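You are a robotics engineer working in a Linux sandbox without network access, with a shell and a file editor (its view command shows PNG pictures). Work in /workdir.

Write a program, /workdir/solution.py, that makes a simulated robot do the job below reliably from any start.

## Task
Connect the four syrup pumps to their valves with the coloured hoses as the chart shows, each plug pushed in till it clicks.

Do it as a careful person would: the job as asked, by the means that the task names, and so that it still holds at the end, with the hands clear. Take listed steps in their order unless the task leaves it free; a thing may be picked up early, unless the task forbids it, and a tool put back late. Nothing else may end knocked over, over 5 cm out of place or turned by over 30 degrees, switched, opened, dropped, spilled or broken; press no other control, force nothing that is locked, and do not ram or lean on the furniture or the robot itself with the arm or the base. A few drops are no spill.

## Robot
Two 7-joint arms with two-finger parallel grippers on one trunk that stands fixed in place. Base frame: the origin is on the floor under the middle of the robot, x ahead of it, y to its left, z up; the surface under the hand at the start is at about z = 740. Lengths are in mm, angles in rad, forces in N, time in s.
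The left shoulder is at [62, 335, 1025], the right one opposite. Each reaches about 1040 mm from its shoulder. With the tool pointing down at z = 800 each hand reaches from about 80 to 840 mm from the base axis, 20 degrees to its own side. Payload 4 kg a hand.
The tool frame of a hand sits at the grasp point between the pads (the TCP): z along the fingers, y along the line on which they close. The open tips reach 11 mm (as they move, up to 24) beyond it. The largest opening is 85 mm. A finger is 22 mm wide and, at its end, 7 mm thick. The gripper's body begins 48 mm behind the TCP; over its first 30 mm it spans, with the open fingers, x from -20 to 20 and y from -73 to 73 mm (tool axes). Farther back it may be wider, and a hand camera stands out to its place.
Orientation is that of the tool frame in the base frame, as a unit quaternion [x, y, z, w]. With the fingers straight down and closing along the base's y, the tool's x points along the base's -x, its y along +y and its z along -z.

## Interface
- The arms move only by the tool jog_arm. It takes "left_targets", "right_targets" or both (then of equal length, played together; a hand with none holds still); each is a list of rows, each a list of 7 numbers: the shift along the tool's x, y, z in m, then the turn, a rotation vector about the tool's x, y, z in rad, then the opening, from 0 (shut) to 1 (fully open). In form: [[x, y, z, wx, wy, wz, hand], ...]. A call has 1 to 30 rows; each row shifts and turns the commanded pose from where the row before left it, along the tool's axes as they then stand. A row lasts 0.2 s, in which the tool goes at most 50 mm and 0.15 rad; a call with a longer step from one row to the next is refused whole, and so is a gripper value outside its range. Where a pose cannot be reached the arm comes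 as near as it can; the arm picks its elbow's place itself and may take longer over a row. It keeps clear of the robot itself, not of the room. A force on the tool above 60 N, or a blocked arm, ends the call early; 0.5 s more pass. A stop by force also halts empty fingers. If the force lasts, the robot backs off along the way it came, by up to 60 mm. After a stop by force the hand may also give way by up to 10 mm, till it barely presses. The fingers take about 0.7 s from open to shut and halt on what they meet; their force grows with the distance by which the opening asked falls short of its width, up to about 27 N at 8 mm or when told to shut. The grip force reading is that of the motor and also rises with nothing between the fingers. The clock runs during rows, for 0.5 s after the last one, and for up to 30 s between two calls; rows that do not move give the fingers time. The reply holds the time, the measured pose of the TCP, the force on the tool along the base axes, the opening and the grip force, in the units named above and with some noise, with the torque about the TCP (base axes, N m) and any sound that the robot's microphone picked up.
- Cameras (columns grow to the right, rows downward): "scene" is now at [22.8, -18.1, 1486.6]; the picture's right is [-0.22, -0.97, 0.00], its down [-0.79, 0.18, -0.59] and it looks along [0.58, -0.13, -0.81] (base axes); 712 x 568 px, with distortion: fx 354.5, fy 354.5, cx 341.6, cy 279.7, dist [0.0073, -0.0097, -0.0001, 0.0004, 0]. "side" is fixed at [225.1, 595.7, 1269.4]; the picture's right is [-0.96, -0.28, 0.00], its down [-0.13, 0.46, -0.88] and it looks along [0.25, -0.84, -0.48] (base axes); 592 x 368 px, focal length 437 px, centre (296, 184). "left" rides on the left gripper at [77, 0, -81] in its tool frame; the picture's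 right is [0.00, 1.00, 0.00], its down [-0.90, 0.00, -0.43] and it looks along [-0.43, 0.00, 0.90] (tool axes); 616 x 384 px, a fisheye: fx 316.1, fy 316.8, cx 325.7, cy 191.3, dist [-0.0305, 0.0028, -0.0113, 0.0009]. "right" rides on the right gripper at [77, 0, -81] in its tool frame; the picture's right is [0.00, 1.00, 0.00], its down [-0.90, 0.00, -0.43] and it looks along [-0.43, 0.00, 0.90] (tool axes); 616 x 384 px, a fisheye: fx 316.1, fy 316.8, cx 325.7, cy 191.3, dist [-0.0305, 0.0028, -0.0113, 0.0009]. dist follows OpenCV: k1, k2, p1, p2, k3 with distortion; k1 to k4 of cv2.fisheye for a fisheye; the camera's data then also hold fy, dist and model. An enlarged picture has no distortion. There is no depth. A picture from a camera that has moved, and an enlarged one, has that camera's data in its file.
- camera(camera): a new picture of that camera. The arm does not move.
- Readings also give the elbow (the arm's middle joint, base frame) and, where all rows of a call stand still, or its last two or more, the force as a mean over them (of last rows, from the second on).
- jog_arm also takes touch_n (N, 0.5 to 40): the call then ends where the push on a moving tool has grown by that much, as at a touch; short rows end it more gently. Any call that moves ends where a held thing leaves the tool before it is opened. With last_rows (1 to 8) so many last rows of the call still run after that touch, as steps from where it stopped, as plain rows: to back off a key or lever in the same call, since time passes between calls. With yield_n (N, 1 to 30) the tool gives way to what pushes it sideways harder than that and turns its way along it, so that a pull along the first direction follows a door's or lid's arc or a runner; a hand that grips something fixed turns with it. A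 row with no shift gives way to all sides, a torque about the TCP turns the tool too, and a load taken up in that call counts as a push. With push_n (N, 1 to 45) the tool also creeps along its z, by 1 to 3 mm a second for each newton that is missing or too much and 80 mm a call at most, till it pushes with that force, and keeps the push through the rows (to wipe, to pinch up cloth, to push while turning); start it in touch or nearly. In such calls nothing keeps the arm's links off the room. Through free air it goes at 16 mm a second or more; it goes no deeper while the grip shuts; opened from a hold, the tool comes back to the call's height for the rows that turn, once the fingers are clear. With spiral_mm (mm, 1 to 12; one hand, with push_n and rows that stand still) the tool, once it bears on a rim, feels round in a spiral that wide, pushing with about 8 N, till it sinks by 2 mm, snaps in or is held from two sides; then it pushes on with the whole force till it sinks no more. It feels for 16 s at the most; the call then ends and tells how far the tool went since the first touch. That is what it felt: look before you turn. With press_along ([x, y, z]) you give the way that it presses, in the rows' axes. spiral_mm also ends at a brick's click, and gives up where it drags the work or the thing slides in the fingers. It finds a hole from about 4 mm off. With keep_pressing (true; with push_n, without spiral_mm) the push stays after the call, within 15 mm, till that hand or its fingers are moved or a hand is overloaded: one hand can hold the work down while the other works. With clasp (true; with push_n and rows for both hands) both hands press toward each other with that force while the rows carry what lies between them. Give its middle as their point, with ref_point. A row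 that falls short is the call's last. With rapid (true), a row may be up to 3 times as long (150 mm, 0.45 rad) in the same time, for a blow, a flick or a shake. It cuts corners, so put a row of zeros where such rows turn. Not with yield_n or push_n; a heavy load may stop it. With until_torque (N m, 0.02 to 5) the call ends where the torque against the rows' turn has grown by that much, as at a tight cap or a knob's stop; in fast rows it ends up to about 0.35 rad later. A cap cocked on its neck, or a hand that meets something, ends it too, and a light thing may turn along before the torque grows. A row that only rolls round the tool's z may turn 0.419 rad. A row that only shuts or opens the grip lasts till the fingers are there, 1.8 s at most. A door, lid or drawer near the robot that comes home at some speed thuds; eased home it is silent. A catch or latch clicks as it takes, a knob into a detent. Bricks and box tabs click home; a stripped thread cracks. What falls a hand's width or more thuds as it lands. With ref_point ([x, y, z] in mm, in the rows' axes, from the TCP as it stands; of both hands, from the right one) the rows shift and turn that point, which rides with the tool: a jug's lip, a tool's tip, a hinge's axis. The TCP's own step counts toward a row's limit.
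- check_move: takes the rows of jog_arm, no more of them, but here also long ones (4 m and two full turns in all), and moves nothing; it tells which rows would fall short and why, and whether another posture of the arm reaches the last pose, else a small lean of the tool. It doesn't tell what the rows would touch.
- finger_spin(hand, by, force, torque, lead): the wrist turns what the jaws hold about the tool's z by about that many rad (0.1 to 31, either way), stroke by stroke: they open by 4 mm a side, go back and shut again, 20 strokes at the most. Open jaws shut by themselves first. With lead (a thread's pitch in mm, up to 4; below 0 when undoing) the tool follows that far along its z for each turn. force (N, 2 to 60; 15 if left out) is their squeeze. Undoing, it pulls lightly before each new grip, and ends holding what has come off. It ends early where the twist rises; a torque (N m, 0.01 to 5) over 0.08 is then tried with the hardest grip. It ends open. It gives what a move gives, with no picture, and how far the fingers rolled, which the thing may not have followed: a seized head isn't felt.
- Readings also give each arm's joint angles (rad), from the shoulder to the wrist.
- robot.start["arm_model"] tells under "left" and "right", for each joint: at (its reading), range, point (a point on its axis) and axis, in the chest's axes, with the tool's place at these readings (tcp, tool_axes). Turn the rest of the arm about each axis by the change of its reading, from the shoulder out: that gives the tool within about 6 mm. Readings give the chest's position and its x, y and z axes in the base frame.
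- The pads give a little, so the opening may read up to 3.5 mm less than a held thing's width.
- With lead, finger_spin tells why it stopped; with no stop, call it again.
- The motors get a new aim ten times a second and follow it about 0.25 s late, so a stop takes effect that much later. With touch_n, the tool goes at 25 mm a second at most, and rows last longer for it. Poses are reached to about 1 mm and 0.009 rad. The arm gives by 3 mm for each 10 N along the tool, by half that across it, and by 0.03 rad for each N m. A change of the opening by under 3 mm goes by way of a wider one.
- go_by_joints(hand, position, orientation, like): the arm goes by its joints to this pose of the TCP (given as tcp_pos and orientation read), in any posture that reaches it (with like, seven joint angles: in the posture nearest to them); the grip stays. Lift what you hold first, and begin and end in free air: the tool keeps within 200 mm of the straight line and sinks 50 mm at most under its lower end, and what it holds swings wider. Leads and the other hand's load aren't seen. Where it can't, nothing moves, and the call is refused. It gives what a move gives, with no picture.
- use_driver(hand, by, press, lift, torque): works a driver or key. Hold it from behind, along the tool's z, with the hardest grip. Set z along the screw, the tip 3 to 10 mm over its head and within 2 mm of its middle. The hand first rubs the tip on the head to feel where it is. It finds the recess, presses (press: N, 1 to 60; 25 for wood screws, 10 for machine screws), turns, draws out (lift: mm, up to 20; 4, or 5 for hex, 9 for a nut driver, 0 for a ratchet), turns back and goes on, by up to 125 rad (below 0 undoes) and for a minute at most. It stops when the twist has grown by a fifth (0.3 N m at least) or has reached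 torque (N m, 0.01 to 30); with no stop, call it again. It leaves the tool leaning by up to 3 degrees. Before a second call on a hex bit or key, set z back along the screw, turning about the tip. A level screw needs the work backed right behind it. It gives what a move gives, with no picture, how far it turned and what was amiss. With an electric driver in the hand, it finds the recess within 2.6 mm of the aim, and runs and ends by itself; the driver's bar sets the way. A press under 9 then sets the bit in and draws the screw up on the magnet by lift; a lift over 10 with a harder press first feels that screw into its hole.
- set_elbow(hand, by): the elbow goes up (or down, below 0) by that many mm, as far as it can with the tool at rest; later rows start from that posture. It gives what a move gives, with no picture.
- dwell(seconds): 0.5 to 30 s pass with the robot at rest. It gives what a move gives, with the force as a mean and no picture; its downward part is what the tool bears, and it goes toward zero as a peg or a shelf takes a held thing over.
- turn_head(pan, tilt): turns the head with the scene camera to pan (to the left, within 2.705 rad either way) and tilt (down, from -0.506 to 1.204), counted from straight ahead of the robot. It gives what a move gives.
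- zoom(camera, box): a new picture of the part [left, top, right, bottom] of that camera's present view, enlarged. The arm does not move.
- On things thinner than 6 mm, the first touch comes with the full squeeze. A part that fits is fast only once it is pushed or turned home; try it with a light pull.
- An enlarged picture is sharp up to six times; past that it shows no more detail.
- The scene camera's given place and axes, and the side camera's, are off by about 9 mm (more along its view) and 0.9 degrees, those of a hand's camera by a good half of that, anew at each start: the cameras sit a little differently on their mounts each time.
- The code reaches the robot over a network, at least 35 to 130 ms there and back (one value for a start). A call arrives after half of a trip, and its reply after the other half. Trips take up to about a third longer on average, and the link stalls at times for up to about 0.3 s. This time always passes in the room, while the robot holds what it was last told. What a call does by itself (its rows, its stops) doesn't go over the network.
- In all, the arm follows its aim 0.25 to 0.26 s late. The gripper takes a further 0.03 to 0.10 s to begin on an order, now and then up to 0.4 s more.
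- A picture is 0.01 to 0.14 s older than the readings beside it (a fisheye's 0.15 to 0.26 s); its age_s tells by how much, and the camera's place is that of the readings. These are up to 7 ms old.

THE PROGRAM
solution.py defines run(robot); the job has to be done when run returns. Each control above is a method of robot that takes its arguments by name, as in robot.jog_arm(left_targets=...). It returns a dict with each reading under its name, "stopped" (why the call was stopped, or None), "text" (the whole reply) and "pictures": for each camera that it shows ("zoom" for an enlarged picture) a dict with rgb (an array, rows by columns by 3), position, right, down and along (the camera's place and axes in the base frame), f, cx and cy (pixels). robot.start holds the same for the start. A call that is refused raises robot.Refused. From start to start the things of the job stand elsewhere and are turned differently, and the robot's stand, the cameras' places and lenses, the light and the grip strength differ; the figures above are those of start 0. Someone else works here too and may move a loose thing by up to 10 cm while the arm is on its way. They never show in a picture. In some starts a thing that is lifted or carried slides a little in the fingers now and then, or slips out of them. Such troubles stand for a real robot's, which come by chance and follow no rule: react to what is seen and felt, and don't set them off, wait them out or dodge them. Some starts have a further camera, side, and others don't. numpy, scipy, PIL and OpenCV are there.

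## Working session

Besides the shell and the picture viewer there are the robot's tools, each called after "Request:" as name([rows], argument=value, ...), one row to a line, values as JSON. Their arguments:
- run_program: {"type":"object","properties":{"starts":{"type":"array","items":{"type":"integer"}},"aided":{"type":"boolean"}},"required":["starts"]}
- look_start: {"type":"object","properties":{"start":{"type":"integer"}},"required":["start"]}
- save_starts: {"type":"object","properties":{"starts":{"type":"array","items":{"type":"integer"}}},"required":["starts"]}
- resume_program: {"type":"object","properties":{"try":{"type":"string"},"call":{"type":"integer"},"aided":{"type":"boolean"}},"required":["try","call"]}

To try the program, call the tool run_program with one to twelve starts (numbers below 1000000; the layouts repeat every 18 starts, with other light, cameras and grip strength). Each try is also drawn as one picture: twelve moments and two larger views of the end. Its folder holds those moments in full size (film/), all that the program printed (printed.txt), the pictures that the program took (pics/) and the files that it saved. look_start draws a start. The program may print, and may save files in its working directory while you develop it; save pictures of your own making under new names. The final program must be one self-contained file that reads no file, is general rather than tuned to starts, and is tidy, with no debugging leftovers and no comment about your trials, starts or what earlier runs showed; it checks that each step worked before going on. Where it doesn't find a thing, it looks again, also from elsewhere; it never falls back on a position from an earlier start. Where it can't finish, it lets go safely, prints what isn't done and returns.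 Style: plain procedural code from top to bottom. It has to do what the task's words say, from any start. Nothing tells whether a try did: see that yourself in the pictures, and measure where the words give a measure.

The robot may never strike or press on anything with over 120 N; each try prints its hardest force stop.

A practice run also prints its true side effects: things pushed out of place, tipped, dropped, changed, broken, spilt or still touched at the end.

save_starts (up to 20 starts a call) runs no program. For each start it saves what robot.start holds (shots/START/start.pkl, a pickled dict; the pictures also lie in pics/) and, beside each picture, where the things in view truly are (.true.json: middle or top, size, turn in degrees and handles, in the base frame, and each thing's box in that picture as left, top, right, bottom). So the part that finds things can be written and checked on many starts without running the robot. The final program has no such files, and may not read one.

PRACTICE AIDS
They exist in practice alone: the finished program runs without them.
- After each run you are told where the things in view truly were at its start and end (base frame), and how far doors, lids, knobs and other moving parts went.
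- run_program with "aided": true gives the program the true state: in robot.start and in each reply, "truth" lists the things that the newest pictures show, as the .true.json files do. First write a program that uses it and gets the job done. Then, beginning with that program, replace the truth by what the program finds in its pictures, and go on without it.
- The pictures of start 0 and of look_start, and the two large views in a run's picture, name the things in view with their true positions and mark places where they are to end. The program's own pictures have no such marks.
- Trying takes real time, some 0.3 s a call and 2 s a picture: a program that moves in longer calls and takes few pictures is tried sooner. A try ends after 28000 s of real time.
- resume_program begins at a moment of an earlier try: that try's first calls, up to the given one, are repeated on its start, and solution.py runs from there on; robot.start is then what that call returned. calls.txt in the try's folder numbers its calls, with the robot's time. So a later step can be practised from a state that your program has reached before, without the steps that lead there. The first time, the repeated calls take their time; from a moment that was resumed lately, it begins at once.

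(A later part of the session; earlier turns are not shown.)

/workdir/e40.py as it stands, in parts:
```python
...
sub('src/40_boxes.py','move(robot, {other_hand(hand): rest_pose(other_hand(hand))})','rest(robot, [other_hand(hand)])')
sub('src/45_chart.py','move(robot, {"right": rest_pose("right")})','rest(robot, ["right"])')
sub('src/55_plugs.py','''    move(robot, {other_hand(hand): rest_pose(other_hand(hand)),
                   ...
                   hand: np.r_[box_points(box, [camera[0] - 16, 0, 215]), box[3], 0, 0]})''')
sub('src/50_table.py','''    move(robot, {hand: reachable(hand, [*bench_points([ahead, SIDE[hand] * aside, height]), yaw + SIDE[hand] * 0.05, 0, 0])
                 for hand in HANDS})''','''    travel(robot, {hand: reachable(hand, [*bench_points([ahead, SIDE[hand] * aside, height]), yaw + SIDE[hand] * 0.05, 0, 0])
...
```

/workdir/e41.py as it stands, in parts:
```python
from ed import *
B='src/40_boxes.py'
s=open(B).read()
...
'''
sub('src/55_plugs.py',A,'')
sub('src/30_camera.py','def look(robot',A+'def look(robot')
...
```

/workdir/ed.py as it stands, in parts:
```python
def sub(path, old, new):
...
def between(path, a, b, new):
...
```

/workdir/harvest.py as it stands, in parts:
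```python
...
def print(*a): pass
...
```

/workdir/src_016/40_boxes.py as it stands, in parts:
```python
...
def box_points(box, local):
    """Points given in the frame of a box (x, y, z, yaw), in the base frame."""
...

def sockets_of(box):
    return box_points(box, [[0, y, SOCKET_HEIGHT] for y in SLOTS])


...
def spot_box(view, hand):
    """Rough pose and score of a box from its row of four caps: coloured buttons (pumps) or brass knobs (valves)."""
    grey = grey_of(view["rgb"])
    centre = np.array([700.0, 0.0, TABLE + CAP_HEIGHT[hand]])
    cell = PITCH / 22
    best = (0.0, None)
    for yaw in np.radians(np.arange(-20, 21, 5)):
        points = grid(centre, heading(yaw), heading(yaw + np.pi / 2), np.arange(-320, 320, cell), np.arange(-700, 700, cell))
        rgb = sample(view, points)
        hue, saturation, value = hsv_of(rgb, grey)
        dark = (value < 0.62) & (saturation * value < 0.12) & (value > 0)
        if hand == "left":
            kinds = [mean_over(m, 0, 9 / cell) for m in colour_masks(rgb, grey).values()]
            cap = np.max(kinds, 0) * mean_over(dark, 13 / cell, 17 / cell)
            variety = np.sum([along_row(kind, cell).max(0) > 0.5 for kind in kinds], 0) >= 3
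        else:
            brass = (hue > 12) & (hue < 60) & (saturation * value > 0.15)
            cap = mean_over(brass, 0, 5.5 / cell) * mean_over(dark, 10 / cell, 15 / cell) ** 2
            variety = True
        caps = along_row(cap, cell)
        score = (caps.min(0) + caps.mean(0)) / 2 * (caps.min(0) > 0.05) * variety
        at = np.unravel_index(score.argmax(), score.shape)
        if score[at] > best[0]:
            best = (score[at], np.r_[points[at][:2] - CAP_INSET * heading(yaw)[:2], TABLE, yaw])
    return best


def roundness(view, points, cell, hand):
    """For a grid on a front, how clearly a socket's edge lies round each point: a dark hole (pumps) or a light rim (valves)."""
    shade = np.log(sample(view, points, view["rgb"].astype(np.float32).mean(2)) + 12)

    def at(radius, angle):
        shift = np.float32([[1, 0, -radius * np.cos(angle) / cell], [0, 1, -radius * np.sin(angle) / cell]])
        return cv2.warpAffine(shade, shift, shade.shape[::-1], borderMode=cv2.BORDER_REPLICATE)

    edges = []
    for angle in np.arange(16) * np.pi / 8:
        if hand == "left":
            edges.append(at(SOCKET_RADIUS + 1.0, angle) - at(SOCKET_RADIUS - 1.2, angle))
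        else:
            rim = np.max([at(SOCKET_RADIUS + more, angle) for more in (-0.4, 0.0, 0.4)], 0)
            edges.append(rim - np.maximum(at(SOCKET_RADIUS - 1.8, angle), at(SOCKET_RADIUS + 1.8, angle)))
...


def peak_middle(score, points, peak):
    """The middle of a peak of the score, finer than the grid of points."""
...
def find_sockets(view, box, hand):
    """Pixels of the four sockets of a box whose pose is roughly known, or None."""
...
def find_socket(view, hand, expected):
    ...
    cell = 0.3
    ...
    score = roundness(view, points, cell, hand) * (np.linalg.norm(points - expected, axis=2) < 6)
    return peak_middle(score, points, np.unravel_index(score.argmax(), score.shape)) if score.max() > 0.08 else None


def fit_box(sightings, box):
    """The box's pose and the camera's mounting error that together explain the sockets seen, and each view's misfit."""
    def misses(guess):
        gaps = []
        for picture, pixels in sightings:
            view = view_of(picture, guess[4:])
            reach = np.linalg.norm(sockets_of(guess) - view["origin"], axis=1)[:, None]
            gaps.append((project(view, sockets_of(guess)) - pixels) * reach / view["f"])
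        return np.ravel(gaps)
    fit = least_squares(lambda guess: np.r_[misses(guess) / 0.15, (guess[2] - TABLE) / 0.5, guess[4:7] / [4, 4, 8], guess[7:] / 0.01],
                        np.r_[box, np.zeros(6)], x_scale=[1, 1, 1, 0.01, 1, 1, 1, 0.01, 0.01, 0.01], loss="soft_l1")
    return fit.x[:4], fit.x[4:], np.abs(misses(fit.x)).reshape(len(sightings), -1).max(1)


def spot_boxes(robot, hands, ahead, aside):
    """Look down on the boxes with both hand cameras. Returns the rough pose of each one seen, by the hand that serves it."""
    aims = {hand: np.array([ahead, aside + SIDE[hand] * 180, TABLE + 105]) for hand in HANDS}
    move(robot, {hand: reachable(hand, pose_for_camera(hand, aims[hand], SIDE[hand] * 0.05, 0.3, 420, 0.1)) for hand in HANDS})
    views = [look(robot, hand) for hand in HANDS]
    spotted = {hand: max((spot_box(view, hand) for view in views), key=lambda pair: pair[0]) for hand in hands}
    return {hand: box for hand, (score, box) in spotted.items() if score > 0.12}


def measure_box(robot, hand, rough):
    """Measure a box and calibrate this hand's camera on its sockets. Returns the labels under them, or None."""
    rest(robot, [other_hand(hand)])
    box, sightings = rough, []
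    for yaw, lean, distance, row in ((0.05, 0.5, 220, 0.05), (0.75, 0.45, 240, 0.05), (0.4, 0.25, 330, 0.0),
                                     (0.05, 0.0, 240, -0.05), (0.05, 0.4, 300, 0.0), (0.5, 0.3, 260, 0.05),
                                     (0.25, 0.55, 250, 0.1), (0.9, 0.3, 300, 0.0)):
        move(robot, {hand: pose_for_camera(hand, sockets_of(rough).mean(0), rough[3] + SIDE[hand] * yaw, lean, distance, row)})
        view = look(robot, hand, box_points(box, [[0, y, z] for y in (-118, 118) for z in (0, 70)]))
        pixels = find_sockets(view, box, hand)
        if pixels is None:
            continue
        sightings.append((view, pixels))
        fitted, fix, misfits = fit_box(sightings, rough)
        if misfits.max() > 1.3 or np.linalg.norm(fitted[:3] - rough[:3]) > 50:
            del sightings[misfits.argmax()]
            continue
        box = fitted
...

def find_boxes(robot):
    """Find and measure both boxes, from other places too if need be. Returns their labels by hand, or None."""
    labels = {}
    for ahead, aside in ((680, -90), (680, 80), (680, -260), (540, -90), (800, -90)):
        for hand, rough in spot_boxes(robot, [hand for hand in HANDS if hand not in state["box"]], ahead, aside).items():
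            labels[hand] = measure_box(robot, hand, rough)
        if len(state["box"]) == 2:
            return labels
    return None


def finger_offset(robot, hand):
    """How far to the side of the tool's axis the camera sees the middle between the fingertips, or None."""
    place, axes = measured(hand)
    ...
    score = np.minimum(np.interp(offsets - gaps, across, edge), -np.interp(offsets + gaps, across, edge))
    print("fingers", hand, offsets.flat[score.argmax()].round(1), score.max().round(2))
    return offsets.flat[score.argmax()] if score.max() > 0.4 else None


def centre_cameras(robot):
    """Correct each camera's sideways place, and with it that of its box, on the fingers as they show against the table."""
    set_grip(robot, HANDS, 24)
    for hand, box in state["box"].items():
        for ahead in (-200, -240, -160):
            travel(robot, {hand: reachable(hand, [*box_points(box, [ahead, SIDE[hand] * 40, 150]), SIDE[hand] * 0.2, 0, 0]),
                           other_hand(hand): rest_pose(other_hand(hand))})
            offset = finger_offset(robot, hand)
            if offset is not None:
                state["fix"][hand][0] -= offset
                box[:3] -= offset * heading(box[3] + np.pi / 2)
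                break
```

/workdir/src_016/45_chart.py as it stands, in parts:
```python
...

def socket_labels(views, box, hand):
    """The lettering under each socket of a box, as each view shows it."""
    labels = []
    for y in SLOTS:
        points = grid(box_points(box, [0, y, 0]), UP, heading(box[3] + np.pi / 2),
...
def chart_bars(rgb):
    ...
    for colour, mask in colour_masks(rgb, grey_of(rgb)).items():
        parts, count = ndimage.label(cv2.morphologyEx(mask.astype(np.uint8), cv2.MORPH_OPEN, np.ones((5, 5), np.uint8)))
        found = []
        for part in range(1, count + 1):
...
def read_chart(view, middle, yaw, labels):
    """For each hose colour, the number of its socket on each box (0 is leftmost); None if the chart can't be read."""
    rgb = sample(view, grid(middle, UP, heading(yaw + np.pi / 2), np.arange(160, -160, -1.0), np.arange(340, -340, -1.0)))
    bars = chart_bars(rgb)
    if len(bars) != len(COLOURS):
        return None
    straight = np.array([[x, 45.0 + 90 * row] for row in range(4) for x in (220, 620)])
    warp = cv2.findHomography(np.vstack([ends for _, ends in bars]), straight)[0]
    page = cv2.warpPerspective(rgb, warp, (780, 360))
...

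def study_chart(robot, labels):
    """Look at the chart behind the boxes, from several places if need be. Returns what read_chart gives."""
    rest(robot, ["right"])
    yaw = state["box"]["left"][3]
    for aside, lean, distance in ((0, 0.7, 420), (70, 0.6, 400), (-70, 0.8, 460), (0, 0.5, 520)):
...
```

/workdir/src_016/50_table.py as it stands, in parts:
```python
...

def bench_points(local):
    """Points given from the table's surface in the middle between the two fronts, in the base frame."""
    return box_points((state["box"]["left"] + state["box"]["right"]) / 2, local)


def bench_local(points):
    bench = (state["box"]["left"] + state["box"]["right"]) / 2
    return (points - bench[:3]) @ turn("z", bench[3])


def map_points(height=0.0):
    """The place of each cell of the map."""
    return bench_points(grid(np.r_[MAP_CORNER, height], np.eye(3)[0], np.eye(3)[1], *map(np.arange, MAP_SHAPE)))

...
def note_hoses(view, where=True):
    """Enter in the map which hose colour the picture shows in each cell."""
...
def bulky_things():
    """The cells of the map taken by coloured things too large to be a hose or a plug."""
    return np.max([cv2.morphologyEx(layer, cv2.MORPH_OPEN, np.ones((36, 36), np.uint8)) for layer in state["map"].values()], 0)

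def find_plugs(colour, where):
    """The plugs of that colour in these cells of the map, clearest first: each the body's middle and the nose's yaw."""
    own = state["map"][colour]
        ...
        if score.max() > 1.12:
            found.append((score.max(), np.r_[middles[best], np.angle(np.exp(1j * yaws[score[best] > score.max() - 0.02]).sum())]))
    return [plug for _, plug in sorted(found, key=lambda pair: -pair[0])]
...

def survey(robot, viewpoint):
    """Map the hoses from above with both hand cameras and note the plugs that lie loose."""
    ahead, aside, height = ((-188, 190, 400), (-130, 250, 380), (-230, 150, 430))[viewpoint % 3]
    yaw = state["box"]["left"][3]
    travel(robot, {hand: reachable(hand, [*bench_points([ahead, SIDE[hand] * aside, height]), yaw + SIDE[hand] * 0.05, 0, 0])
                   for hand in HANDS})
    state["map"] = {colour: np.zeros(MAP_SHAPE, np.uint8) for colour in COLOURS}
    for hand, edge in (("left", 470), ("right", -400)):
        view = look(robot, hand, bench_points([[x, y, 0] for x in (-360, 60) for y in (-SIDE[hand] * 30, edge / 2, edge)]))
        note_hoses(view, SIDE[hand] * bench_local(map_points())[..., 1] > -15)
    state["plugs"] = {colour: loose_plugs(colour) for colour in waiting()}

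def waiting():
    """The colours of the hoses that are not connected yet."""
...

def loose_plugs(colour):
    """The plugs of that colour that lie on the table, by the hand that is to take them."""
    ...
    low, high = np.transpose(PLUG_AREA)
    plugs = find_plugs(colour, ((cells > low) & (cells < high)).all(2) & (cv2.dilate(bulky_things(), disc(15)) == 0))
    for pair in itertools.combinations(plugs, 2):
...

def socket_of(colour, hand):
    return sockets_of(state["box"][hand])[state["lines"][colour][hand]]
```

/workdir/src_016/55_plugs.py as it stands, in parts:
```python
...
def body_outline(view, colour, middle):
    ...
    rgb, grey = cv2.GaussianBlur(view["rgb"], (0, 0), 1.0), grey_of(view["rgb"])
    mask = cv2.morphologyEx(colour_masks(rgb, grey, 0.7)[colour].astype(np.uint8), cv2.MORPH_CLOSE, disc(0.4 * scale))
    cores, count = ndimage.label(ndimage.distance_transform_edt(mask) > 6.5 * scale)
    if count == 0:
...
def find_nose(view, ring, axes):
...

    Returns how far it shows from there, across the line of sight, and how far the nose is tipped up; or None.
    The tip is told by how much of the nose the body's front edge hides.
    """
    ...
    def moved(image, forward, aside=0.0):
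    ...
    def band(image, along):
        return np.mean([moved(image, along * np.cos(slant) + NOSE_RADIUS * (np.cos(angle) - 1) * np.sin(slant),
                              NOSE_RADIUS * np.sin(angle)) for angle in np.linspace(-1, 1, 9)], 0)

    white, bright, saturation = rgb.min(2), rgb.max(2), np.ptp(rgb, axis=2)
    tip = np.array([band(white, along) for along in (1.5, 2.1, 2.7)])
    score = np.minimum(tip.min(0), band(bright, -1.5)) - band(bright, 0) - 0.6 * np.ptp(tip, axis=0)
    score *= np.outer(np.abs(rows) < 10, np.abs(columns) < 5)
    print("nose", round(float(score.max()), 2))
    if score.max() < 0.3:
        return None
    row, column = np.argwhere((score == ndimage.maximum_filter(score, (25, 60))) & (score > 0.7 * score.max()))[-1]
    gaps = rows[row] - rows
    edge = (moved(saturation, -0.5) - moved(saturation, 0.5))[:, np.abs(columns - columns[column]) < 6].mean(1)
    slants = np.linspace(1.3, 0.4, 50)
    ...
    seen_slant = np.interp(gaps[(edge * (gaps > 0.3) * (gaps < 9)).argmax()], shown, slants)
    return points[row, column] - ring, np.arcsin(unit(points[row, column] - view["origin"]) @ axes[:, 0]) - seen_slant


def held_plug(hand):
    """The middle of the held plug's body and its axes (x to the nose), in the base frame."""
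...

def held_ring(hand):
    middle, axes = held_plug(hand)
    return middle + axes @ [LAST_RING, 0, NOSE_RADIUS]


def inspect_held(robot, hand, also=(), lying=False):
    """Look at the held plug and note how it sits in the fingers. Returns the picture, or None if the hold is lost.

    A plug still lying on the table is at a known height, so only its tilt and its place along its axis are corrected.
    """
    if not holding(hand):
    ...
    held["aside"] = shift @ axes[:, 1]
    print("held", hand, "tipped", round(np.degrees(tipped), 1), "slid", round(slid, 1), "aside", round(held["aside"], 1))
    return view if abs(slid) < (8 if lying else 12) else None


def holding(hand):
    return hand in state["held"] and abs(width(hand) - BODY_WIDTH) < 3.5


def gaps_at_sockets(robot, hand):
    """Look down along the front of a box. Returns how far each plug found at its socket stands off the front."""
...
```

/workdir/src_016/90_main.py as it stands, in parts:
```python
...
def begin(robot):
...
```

```bash
cd /workdir; cat > src/10_head.py <<'E'
"""Connect the four syrup pumps to their valves with the coloured hoses, as the chart shows.

The hand cameras find the two boxes, are calibrated on the sockets and the fingers, and read the chart.
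Then, hose by hose: the table is mapped, an end that cannot be gripped where it lies is moved aside,
each hand takes one plug, and the plugs are pushed in till they click and tried with a light pull.
The left hand serves the pumps, the right hand the valves.

Lengths are in mm, angles in rad, places in the base frame unless a name says otherwise.
A tool pose is (x, y, z, yaw, lean, roll); a box or a lying plug is (x, y, z, yaw).
"""
import contextlib
import itertools

import cv2
import numpy as np
from scipy import ndimage
from scipy.optimize import least_squares, linear_sum_assignment
from scipy.spatial.transform import Rotation

HANDS = ("left", "right")
SIDE = {"left": 1.0, "right": -1.0}
UP = np.array([0.0, 0.0, 1.0])
TABLE = 740.0

# Hue range (degrees) and least chroma of each hose, measured against the grey of the table.
COLOURS = {"brown": (11, 31, 0.15), "yellow": (38, 75, 0.3), "green": (80, 160, 0.16), "red": (-25, 8, 0.24)}

# The boxes. A box's frame starts on the table under the middle of its front; x goes inward.
PITCH = 55.0
SLOTS = PITCH * np.array([1.5, 0.5, -0.5, -1.5])
SOCKET_HEIGHT = 45.0
SOCKET_RADIUS = 4.5
BOX_SIZE = (100.0, 230.0, 90.0)
CAP_INSET = 48.0
CAP_HEIGHT = {"left": 108.0, "right": 120.0}

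# A plug, measured from the middle of its square body toward the nose, and the hose between two of them.
BODY_LENGTH, BODY_WIDTH, BODY_ROUNDING = 26.0, 17.7, 3.0
EDGE_ROUNDING = 2.58
NOSE_TIP, NOSE_LENGTH, COLLAR_END = 29.0, 16.0, -26.0
NOSE_RADIUS, LAST_RING = 4.0, 24.45
HOSE_WIDTH = 8.0
PLUG_SPAN = 503.0

# The arms. The wrist has to keep between two distances from the shoulder.
SHOULDER = np.array([62.0, 335.0, 1025.0])
WRIST_BEHIND = 309.5
WRIST_REACH = (264.0, 715.0)
FULL_OPENING = 85.0
FINGER_TIP = 23.5

# A plug is held with the tool leaning back from the box and the fingertips this far below the plug's middle.
LEAN = 0.16
BITE = 5.8
SHIFT_LIFT = 24.0

# The map of the table has 1 mm cells. Its corner and these areas are given from the middle between the two fronts.
MAP_CORNER = np.array([-400.0, -440.0])
MAP_SHAPE = (520, 1000)
PLUG_AREA = ((-355, 30), (-365, 450))
LAYING_AREA = ((-300, -90), (-305, 390))

MOST_STEPS = 70
MOST_IDLE_LOOKS = 6

# What is known about the robot and the table in this run; begin() says what it holds.
state = {}
E
cat > src/20_motion.py <<'E'


# ---------------------------------------------------------------- moving

def wrap(angle):
    return (angle + np.pi) % (2 * np.pi) - np.pi


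def turn(axis, angle):
    return cv2.Rodrigues(np.eye(3)["xyz".index(axis)] * angle)[0]


def heading(yaw):
    return np.stack([np.cos(yaw), np.sin(yaw), np.zeros_like(yaw)], -1)


def unit(vector):
    return vector / np.linalg.norm(vector)


def other_hand(hand):
    return HANDS[hand == "left"]


def hand_yaw(hand, yaw):
    """The same yaw, counted through the outward side, to which this wrist turns freely."""
    return SIDE[hand] * (wrap(SIDE[hand] * yaw - 2.0) + 2.0)


def tool_axes(yaw, lean=0.0, roll=0.0):
    """The tool pointing down, its camera behind it along yaw; lean tips the fingers forward, roll to the left."""
    return turn("z", yaw) @ turn("x", roll) @ turn("y", np.pi - lean)


def shifted(pose, by):
    return pose + np.r_[by, 0, 0, 0]


def drawn_back(pose, by):
    """The pose moved back along the tool's own axis."""
    return shifted(pose, -by * tool_axes(*pose[3:])[:, 2])


def pivoted(pose, point, angles):
    """The pose turned to these angles about a point that rides with the tool."""
    return np.r_[point + tool_axes(*angles) @ tool_axes(*pose[3:]).T @ (pose[:3] - point), angles]


def wrist_distance(hand, pose):
    return np.linalg.norm(drawn_back(pose, WRIST_BEHIND)[:3] - SHOULDER * [1, SIDE[hand], 1])


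def reachable(hand, pose):
    """The pose, raised if the wrist would otherwise come too near the shoulder."""
    pose = np.array(pose, float)
    while wrist_distance(hand, pose) < WRIST_REACH[0]:
        pose[2] += 5
    return pose


def measured(hand):
    """The place and the axes of the tool by the newest readings."""
    reply = state["reply"]
    return np.array(reply[hand + "_tcp_pos"], float), Rotation.from_quat(reply[hand + "_orientation"]).as_matrix()


def force(hand):
    return np.linalg.norm(state["reply"][hand + "_wrist_force"])


def width(hand):
    return state["reply"][hand + "_grip_width"]


def resync(hand):
    """Take the measured pose for the commanded one, keeping count of whole turns."""
    place, axes = measured(hand)
    yaw, roll, tip = Rotation.from_matrix(axes @ turn("y", np.pi)).as_euler("ZXY")
    before = state["aim"][hand][3]
    state["aim"][hand] = np.r_[place, before + wrap(yaw - before), -tip, roll]


def jog(robot, rows, **options):
    """One jog_arm call; notes the reply and what was heard."""
    reply = robot.jog_arm(**{hand + "_targets": np.array(rows[hand]).tolist() for hand in rows}, **options)
    state["reply"] = reply
    state["heard"] += " " + str(reply.get("heard") or "")
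    return reply


def row_between(hand, start, end):
    back = tool_axes(*start[3:]).T
    spin = Rotation.from_matrix(back @ tool_axes(*end[3:])).as_rotvec()
    return [*(back @ (end - start)[:3] / 1000), *spin, min(1.0, state["opening"][hand] / FULL_OPENING)]


def move(robot, goals, step=40.0, **options):
    """Move hands together in straight lines to their goals, by at most step a row. True if they got there."""
    ways = {hand: goals[hand] - state["aim"][hand] for hand in goals}
    count = int(np.ceil(max(max(np.linalg.norm(way[:3]) / step, np.abs(way[3:]).sum() / 0.14, 1)
                            for way in ways.values())))
    rows = {}
    for hand, goal in goals.items():
        poses = [*np.linspace(state["aim"][hand], goal, count + 1), goal]
        rows[hand] = [row_between(hand, start, end) for start, end in zip(poses, poses[1:])]
    for first in range(0, count + 1, 30):
        stopped = jog(robot, {hand: rows[hand][first:first + 30] for hand in goals}, **options)["stopped"]
        for hand, goal in goals.items():
            state["aim"][hand] = goal - ways[hand] * max(0, count - first - 30) / count
        if stopped:
            break
    arrived = not stopped
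    for hand in goals:
        asked = state["aim"][hand]
        resync(hand)
        off = state["aim"][hand] - asked
        if not stopped and force(hand) > 3:
            # Under load the arm gives way, so the readings do not tell the commanded pose.
            state["aim"][hand] = asked
        elif stopped or np.linalg.norm(off[:3]) > 8 or np.abs(off[3:]).max() > 0.06:
            arrived = False
        else:
            state["aim"][hand] = asked + 0.3 * off
    return arrived


def set_grip(robot, openings):
    """Set the opening of each of these hands and give the fingers time."""
    state["opening"].update(openings)
    if jog(robot, {hand: [row_between(hand, *np.zeros((2, 6)))] * 3 for hand in openings})["stopped"]:
        for hand in openings:
            resync(hand)


def rest_pose(hand):
    return np.array([420.0, SIDE[hand] * 350.0, TABLE + 330.0, SIDE[hand] * 0.2, 0.0, 0.0])


def posture(hand, pose):
    """Joint angles with the elbow out, from which the wrist is free to turn between this pose and the sockets."""
    return np.array([-0.3, 0.5, -0.7, 1.5, 0.3, 1.3, 2.55 - SIDE[hand] * pose[3]])


def take_posture(robot, hand):
    """From high in free air, go by the joints to the rest pose, with the elbow out."""
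    pose = rest_pose(hand)
    orientation = Rotation.from_matrix(tool_axes(*pose[3:])).as_quat()
    with contextlib.suppress(robot.Refused):
        state["reply"] = robot.go_by_joints(hand=hand, position=pose[:3].tolist(), orientation=orientation.tolist(),
                                            like=posture(hand, pose).tolist())
        state["aim"][hand] = pose
        resync(hand)


def travel(robot, goals):
    """Move empty hands through free air. An elbow that swings over to the inside on the way is set right again."""
    move(robot, goals)
    for hand, goal in goals.items():
        joints = np.array(state["reply"][hand + "_joint angles"])
        if joints[1] < -0.1 or np.abs(joints - posture(hand, goal))[::2].max() > 1.7:
            move(robot, {hand: reachable(hand, shifted(goal, max(0, TABLE + 280 - goal[2]) * UP))})
            take_posture(robot, hand)
            move(robot, {hand: goal})


def rest(robot, hands):
    travel(robot, {hand: rest_pose(hand) for hand in hands})
E
cat > src/30_camera.py <<'E'


# ---------------------------------------------------------------- pictures

def view_of(picture, fix):
    """A picture with its camera's pose, corrected by fix: a shift and a turn in the camera's own axes."""
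    axes = np.stack([picture["right"], picture["down"], picture["along"]], 1).astype(float)
    return dict(picture, origin=np.array(picture["position"], float) + axes @ fix[:3],
                axes=axes @ Rotation.from_rotvec(fix[3:]).as_matrix())


def project(view, points):
    """Pixel (column, row) of each point."""
    local = (np.asarray(points, float) - view["origin"]) @ view["axes"]
    if view.get("model") == "fisheye":
        off = np.maximum(np.hypot(local[..., 0], local[..., 1]), 1e-9)
        angle = np.minimum(np.arctan2(off, local[..., 2]), 1.4)
        scale = angle * np.polyval([*view["dist"][::-1], 1.0], angle ** 2) / off
    else:
        scale = 1 / np.maximum(local[..., 2], 1.0)
    return np.stack([view["cx"] + view["f"] * local[..., 0] * scale,
                     view["cy"] + view.get("fy", view["f"]) * local[..., 1] * scale], -1)


def sample(view, points, image=None):
    """What the picture shows at a grid of points in space; black outside the picture."""
    pixels = project(view, points).astype(np.float32)
    return cv2.remap(view["rgb"] if image is None else image, pixels[..., 0], pixels[..., 1], cv2.INTER_LINEAR)


def grid(origin, first, second, rows, columns):
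    """Points of a plane, in rows along its first axis and columns along its second."""
    return origin + np.multiply.outer(rows, first)[:, None] + np.multiply.outer(columns, second)[None]


def around(middle, reach):
    """The corners of a level square."""
    return middle + reach * np.array(list(itertools.product((-1, 1), (-1, 1), (0,))))


def pose_for_camera(hand, target, yaw, lean, distance, above=0.0):
    """The tool pose from which the hand camera sees target at that distance, that angle above the picture's middle."""
    axes, lens = tool_axes(yaw, lean), state["lens"][hand]
    sight = axes @ turn("y", above) @ lens["axes"][:, 2]
    return np.r_[target - distance * sight - axes @ lens["origin"], yaw, lean, 0.0]


def look(robot, hand, points=None):
    """A picture of that hand's camera; with points, the enlarged part that holds them."""
    if points is None:
        return view_of(robot.camera(camera=hand)["pictures"][hand], state["fix"][hand])
    place, axes = measured(hand)
    lens = state["lens"][hand]
    pixels = project(dict(lens, origin=place + axes @ lens["origin"], axes=axes @ lens["axes"]), points)
    size = np.array(lens["rgb"].shape[1::-1])
    low = np.clip(pixels.min(0), 0, size - 40)
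    high = np.clip(pixels.max(0), low + 39, size - 1)
    box = [int(edge) for edge in (*low, *high)]
    return view_of(robot.zoom(camera=hand, box=box)["pictures"]["zoom"], state["fix"][hand])


def grey_of(rgb):
    """The colour of the table: the middle one of the nearly grey, well lit pixels."""
    pixels = rgb[::3, ::3].reshape(-1, 3).astype(float)
    top = pixels.max(1)
    plain = pixels[(top > 70) & (top < 250) & (pixels.min(1) > 0.7 * top)]
    return np.median(plain, 0) if len(plain) > 50 else np.full(3, 200.0)


def hsv_of(rgb, grey):
    """Hue (degrees, -60 to 300), saturation and brightness, all measured against the grey."""
    hsv = cv2.cvtColor((rgb / grey).astype(np.float32), cv2.COLOR_RGB2HSV)
    return (hsv[..., 0] + 60) % 360 - 60, hsv[..., 1], hsv[..., 2]


def colour_masks(rgb, grey, light=1.0):
    """For each hose colour, the pixels that have it; light below 1 allows for shade."""
    hue, saturation, value = hsv_of(rgb, grey)
    return {name: (hue >= low) & (hue <= high) & (saturation > 0.19) & (saturation * value > least * light)
            for name, (low, high, least) in COLOURS.items()}


def disc(radius):
    span = np.arange(-int(radius), int(radius) + 1)
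    return (np.hypot(span[:, None], span) <= radius).astype(np.uint8)


def mean_over(image, inner, outer):
    """Mean of the image over a ring round each pixel."""
    span = np.arange(-int(outer), int(outer) + 1)
    distance = np.hypot(span[:, None], span)
    ring = ((distance >= inner) & (distance <= outer)).astype(np.float32)
    return cv2.filter2D(image.astype(np.float32), -1, ring / ring.sum())
E
cat > e43.py <<'E'
from ed import *
B='src/40_boxes.py'; T='src/50_table.py'; C='src/45_chart.py'; L='src/55_plugs.py'
s=open(T).read(); i=s.index('def bench_points'); j=s.index('def map_points'); open(T,'w').write(s[:i]+s[j:])
sub(B,'def sockets_of(box):','''def bench_points(local):
    """Points given from the table's surface in the middle between the two fronts, in the base frame."""
    return box_points((state["box"]["left"] + state["box"]["right"]) / 2, local)


def bench_local(points):
    """The reverse of bench_points."""
    bench = (state["box"]["left"] + state["box"]["right"]) / 2
    return (points - bench[:3]) @ turn("z", bench[3])


def sockets_of(box):''')
sub(B,'"""Rough pose and score of a box from its row of four caps: coloured buttons (pumps) or brass knobs (valves)."""','"""Score and rough pose of a box, by its row of four caps: coloured buttons (pumps) or brass knobs (valves)."""')
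sub(B,'''        points = grid(centre, heading(yaw), heading(yaw + np.pi / 2), np.arange(-320, 320, cell), np.arange(-700, 700, cell))''','''        points = grid(centre, heading(yaw), heading(yaw + np.pi / 2),
                      np.arange(-320, 320, cell), np.arange(-700, 700, cell))''')
sub(B,'[mean_over(m, 0, 9 / cell) for m in colour_masks','[mean_over(mask, 0, 9 / cell) for mask in colour_masks')
sub(B,'"""For a grid on a front, how clearly a socket\'s edge lies round each point: a dark hole (pumps) or a light rim (valves)."""','"""How clearly a socket lies round each point of a grid: a dark hole (pumps) or a light rim (valves)."""')
sub(B,'''    return peak_middle(score, points, np.unravel_index(score.argmax(), score.shape)) if score.max() > 0.08 else None''','''    if score.max() <= 0.08:
        return None
    return peak_middle(score, points, np.unravel_index(score.argmax(), score.shape))''')
between(B,'def fit_box','def find_boxes','''def fit_box(sightings, box):
    """The box's pose and the camera's mounting error that explain the sockets seen, and each view's misfit."""
    def misses(guess):
        gaps = []
        for picture, pixels in sightings:
            view = view_of(picture, guess[4:])
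            reach = np.linalg.norm(sockets_of(guess) - view["origin"], axis=1)[:, None]
            gaps.append((project(view, sockets_of(guess)) - pixels) * reach / view["f"])
        return np.ravel(gaps)

    def weighed(guess):
        return np.r_[misses(guess) / 0.15, (guess[2] - TABLE) / 0.5, guess[4:7] / [4, 4, 8], guess[7:] / 0.01]

    fit = least_squares(weighed, np.r_[box, np.zeros(6)], loss="soft_l1",
                        x_scale=[1, 1, 1, 0.01, 1, 1, 1, 0.01, 0.01, 0.01])
    return fit.x[:4], fit.x[4:], np.abs(misses(fit.x)).reshape(len(sightings), -1).max(1)


def spot_boxes(robot, hands, ahead, aside):
    """Look down with both hand cameras. Returns the rough pose of each box seen, by the hand that serves it."""
    goals = {}
    for hand in HANDS:
        target = np.array([ahead, aside + SIDE[hand] * 180, TABLE + 105])
        goals[hand] = reachable(hand, pose_for_camera(hand, target, SIDE[hand] * 0.05, 0.3, 420, 0.1))
    move(robot, goals)
    views = [look(robot, hand) for hand in HANDS]
    spotted = {hand: max((spot_box(view, hand) for view in views), key=lambda pair: pair[0]) for hand in hands}
    return {hand: box for hand, (score, box) in spotted.items() if score > 0.12}


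def measure_box(robot, hand, rough):
    """Measure a box and calibrate this hand's camera on its sockets. Returns the pictures that show them, or None."""
    rest(robot, [other_hand(hand)])
    box, sightings, target = rough, [], sockets_of(rough).mean(0)
    for yaw, lean, distance, above in ((0.05, 0.5, 220, 0.05), (0.75, 0.45, 240, 0.05), (0.4, 0.25, 330, 0.0),
                                       (0.05, 0.0, 240, -0.05), (0.05, 0.4, 300, 0.0), (0.5, 0.3, 260, 0.05),
                                       (0.25, 0.55, 250, 0.1), (0.9, 0.3, 300, 0.0)):
        move(robot, {hand: pose_for_camera(hand, target, rough[3] + SIDE[hand] * yaw, lean, distance, above)})
        view = look(robot, hand, box_points(box, [[0, y, z] for y in (-118, 118) for z in (0, 70)]))
        pixels = find_sockets(view, box, hand)
        if pixels is None:
            continue
        sightings.append((view, pixels))
        fitted, fix, misfits = fit_box(sightings, rough)
        if misfits.max() > 1.3 or np.linalg.norm(fitted[:3] - rough[:3]) > 50:
            del sightings[misfits.argmax()]
            continue
        box = fitted
        if len(sightings) == 4:
            state["box"][hand], state["fix"][hand] = box, fix
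            return [view_of(view, fix) for view, _ in sightings]
    return None


''')
between(B,'def find_boxes','def finger_offset','''def find_boxes(robot):
    """Find and measure both boxes, from other places too if need be. Returns their pictures by hand, or None."""
    views = {}
    for ahead, aside in ((680, -90), (680, 80), (680, -260), (540, -90), (800, -90)):
        missing = [hand for hand in HANDS if hand not in state["box"]]
        for hand, rough in spot_boxes(robot, missing, ahead, aside).items():
            views[hand] = measure_box(robot, hand, rough)
        if len(state["box"]) == 2:
            return views
    return None


''')
sub(B,'''    print("fingers", hand, offsets.flat[score.argmax()].round(1), score.max().round(2))
''','')
between(B,'def centre_cameras',None,'''def centre_cameras(robot):
    """Correct each camera's sideways place, and with it that of its box, by the fingers seen against the table."""
    set_grip(robot, dict.fromkeys(HANDS, 24))
    for hand, box in state["box"].items():
        for ahead in (-200, -240, -160):
            pose = reachable(hand, [*box_points(box, [ahead, SIDE[hand] * 40, 150]), SIDE[hand] * 0.2, 0, 0])
            travel(robot, {hand: pose, other_hand(hand): rest_pose(other_hand(hand))})
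            offset = finger_offset(robot, hand)
            if offset is not None:
                state["fix"][hand][0] -= offset
                box[:3] -= offset * heading(box[3] + np.pi / 2)
                break
''')
# chart
sub(C,'''def socket_labels(views, box, hand):
    """The lettering under each socket of a box, as each view shows it."""
    labels = []
''','''def socket_labels(views, hand):
    """The lettering under each socket of a box, as each view shows it. That of the valves is light on dark."""
    box, labels = state["box"][hand], []
''')
sub(C,'''        parts, count = ndimage.label(cv2.morphologyEx(mask.astype(np.uint8), cv2.MORPH_OPEN, np.ones((5, 5), np.uint8)))
''','''        solid = cv2.morphologyEx(mask.astype(np.uint8), cv2.MORPH_OPEN, np.ones((5, 5), np.uint8))
        parts, count = ndimage.label(solid)
''')
sub(C,'''    """For each hose colour, the number of its socket on each box (0 is leftmost); None if the chart can't be read."""
    rgb = sample(view, grid(middle, UP, heading(yaw + np.pi / 2), np.arange(160, -160, -1.0), np.arange(340, -340, -1.0)))
''','''    """For each hose colour, the number of its socket on each box (0 is leftmost); None if the chart can't be read.

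    The chart is straightened by its bars, and the lettering at the ends of each bar is matched with the labels.
    """
    points = grid(middle, UP, heading(yaw + np.pi / 2), np.arange(160, -160, -1.0), np.arange(340, -340, -1.0))
    rgb = sample(view, points)
''')
sub(C,'''def study_chart(robot, labels):''','''def study_chart(robot, box_views):''')
sub(C,'''    rest(robot, ["right"])
''','''    labels = {hand: socket_labels(box_views[hand], hand) for hand in HANDS}
    rest(robot, ["right"])
''')
s=open(T).read()
i=s.index('def waiting'); j=s.index('def loose_plugs'); k=s.index('def socket_of'); a=s.index('def survey')
waiting=s[i:j]; loose=s[j:k]; sock=s[k:]; survey=s[a:i]
open(T,'w').write(s[:a]+loose+survey.rstrip('\n')+'\n')
open(C,'a').write('\n\ndef socket_of(colour, hand):\n    """Where that hand has to put in its plug of that hose."""\n'+sock.split('\n',1)[1]+'\n\n'+waiting.rstrip('\n')+'\n')
sub(T,'''    return bench_points(grid(np.r_[MAP_CORNER, height], np.eye(3)[0], np.eye(3)[1], *map(np.arange, MAP_SHAPE)))''','''    return bench_points(grid(np.r_[MAP_CORNER, height], *np.eye(3)[:2], *map(np.arange, MAP_SHAPE)))''')
sub(T,'''    return np.max([cv2.morphologyEx(layer, cv2.MORPH_OPEN, np.ones((36, 36), np.uint8)) for layer in state["map"].values()], 0)''','''    block = np.ones((36, 36), np.uint8)
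    return np.max([cv2.morphologyEx(layer, cv2.MORPH_OPEN, block) for layer in state["map"].values()], 0)''')
sub(T,'''    """The plugs of that colour in these cells of the map, clearest first: each the body's middle and the nose's yaw."""''','''    """The plugs of that colour in these cells of the map, clearest first.

    A plug is a body with the hose behind it and nothing of its colour beside or before it; others may cover parts.
    """''')
sub(T,'''            found.append((score.max(), np.r_[middles[best], np.angle(np.exp(1j * yaws[score[best] > score.max() - 0.02]).sum())]))''','''            yaw = np.angle(np.exp(1j * yaws[score[best] > score.max() - 0.02]).sum())
            found.append((score.max(), np.r_[middles[best], yaw]))''')
sub(T,'''    plugs = find_plugs(colour, ((cells > low) & (cells < high)).all(2) & (cv2.dilate(bulky_things(), disc(15)) == 0))''','''    inside = ((cells > low) & (cells < high)).all(2)
    plugs = find_plugs(colour, inside & (cv2.dilate(bulky_things(), disc(15)) == 0))''')
sub(T,'''    """Map the hoses from above with both hand cameras and note the plugs that lie loose."""''','''    """Map the hoses from above with both hand cameras, from one of three viewpoints, and note the loose plugs."""''')
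sub(T,'''    travel(robot, {hand: reachable(hand, [*bench_points([ahead, SIDE[hand] * aside, height]), yaw + SIDE[hand] * 0.05, 0, 0])
                   for hand in HANDS})''','''    travel(robot, {hand: reachable(hand, [*bench_points([ahead, side * aside, height]), yaw + side * 0.05, 0, 0])
                   for hand, side in SIDE.items()})''')
sub(T,'''        view = look(robot, hand, bench_points([[x, y, 0] for x in (-360, 60) for y in (-SIDE[hand] * 30, edge / 2, edge)]))
        note_hoses(view, SIDE''','''        half = bench_points([[x, y, 0] for x in (-360, 60) for y in (-SIDE[hand] * 30, edge / 2, edge)])
        note_hoses(look(robot, hand, half), SIDE''')
# plugs
sub(L,'''    mask = cv2.morphologyEx(colour_masks(rgb, grey, 0.7)[colour].astype(np.uint8), cv2.MORPH_CLOSE, disc(0.4 * scale))
''','''    mask = colour_masks(rgb, grey, 0.7)[colour].astype(np.uint8)
    mask = cv2.morphologyEx(mask, cv2.MORPH_CLOSE, disc(0.4 * scale))
''')
sub(L,'''    print("nose", round(float(score.max()), 2))
''','')
sub(L,'''    print("held", hand, "tipped", round(np.degrees(tipped), 1), "slid", round(slid, 1), "aside", round(held["aside"], 1))
''','')
sub(L,'''        return np.mean([moved(image, along * np.cos(slant) + NOSE_RADIUS * (np.cos(angle) - 1) * np.sin(slant),
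                              NOSE_RADIUS * np.sin(angle)) for angle in np.linspace(-1, 1, 9)], 0)

''','''        return np.mean([moved(image, along * np.cos(slant) + NOSE_RADIUS * (np.cos(angle) - 1) * np.sin(slant),
                              NOSE_RADIUS * np.sin(angle)) for angle in np.linspace(-1, 1, 9)], 0)

    # The last ring is a dark band round the nose with only the white tip beyond it.
''')
sub(L,'''    gaps = rows[row] - rows
''','''
    # The body's front edge is where the colour ends.
    gaps = rows[row] - rows
''')
sub(L,'''    edge = (moved(saturation, -0.5) - moved(saturation, 0.5))[:, np.abs(columns - columns[column]) < 6].mean(1)''','''    edge = (moved(saturation, -0.5) - moved(saturation, 0.5))[:, np.abs(columns - columns[column]) < 6].mean(1)''')
sub(L,'''    return points[row, column] - ring, np.arcsin(unit(points[row, column] - view["origin"]) @ axes[:, 0]) - seen_slant''','''    seen = points[row, column]
    return seen - ring, np.arcsin(unit(seen - view["origin"]) @ axes[:, 0]) - seen_slant''')
sub(L,'''    Returns how far it shows from there, across the line of sight, and how far the nose is tipped up; or None.
    The tip is told by how much''','''    Returns how far it shows from there, across the line of sight, and how far the nose is tilted up; or None.
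    The tilt is told by how much''')
H='''def holding(hand):
    return hand in state["held"] and abs(width(hand) - BODY_WIDTH) < 3.5


'''
sub(L,H,''); sub(L,'def held_plug(hand):',H+'def held_plug(hand):')
sub(L,'''def held_ring(hand):
    middle, axes = held_plug(hand)
    return middle + axes @ [LAST_RING, 0, NOSE_RADIUS]
''','''def held_ring(hand):
    middle, axes = held_plug(hand)
    return middle + axes @ [LAST_RING, 0, NOSE_RADIUS]


def nose_depth(hand, colour):
    """How far the held plug's nose is inside its socket."""
    middle, axes = held_plug(hand)
    return (middle + NOSE_TIP * axes[:, 0] - socket_of(colour, hand)) @ heading(state["box"][hand][3])
''')
sub(L,'''    A plug still lying on the table is at a known height, so only its tilt and its place along its axis are corrected.''','''    The picture also shows these other points. A plug that still lies on the table can only have slid along its axis.''')
s=open(L).read().replace('tipped','tilt'); open(L,'w').write(s)
between(L,'def gaps_at_sockets',None,'''def gaps_at_sockets(robot, hand, aside, height):
    """Look down along the front of a box. Returns how far each plug found at its socket stands off the front."""
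    box, camera = state["box"][hand], state["lens"][hand]["origin"]
    travel(robot, {hand: np.r_[box_points(box, [camera[0] - 16, aside, height]), box[3], 0, 0],
                   other_hand(hand): rest_pose(other_hand(hand))})
    view = look(robot, hand, box_points(box, [[x, y, SOCKET_HEIGHT] for x in (-70, 20) for y in (-110, 110)]))
    grey, along, gaps = grey_of(view["rgb"]), np.arange(-50, 0, 0.2), {}
    for colour in COLOURS:
        top = grid(socket_of(colour, hand) + (BODY_WIDTH / 2 - 2) * UP, heading(box[3]), heading(box[3] + np.pi / 2),
                   along, np.arange(-6, 7.0))
        shown = colour_masks(sample(view, top), grey, 0.6)[colour].mean(1)
        rear_edge = np.correlate(shown, np.r_[np.full(25, -1 / 25), np.full(100, 1 / 100)])
        if rear_edge.max() > 0.5:
            gaps[colour] = -BODY_LENGTH - along[rear_edge.argmax() + 25]
    return gaps
''')
E
python3 e43.py
```

```text
(no output)
```

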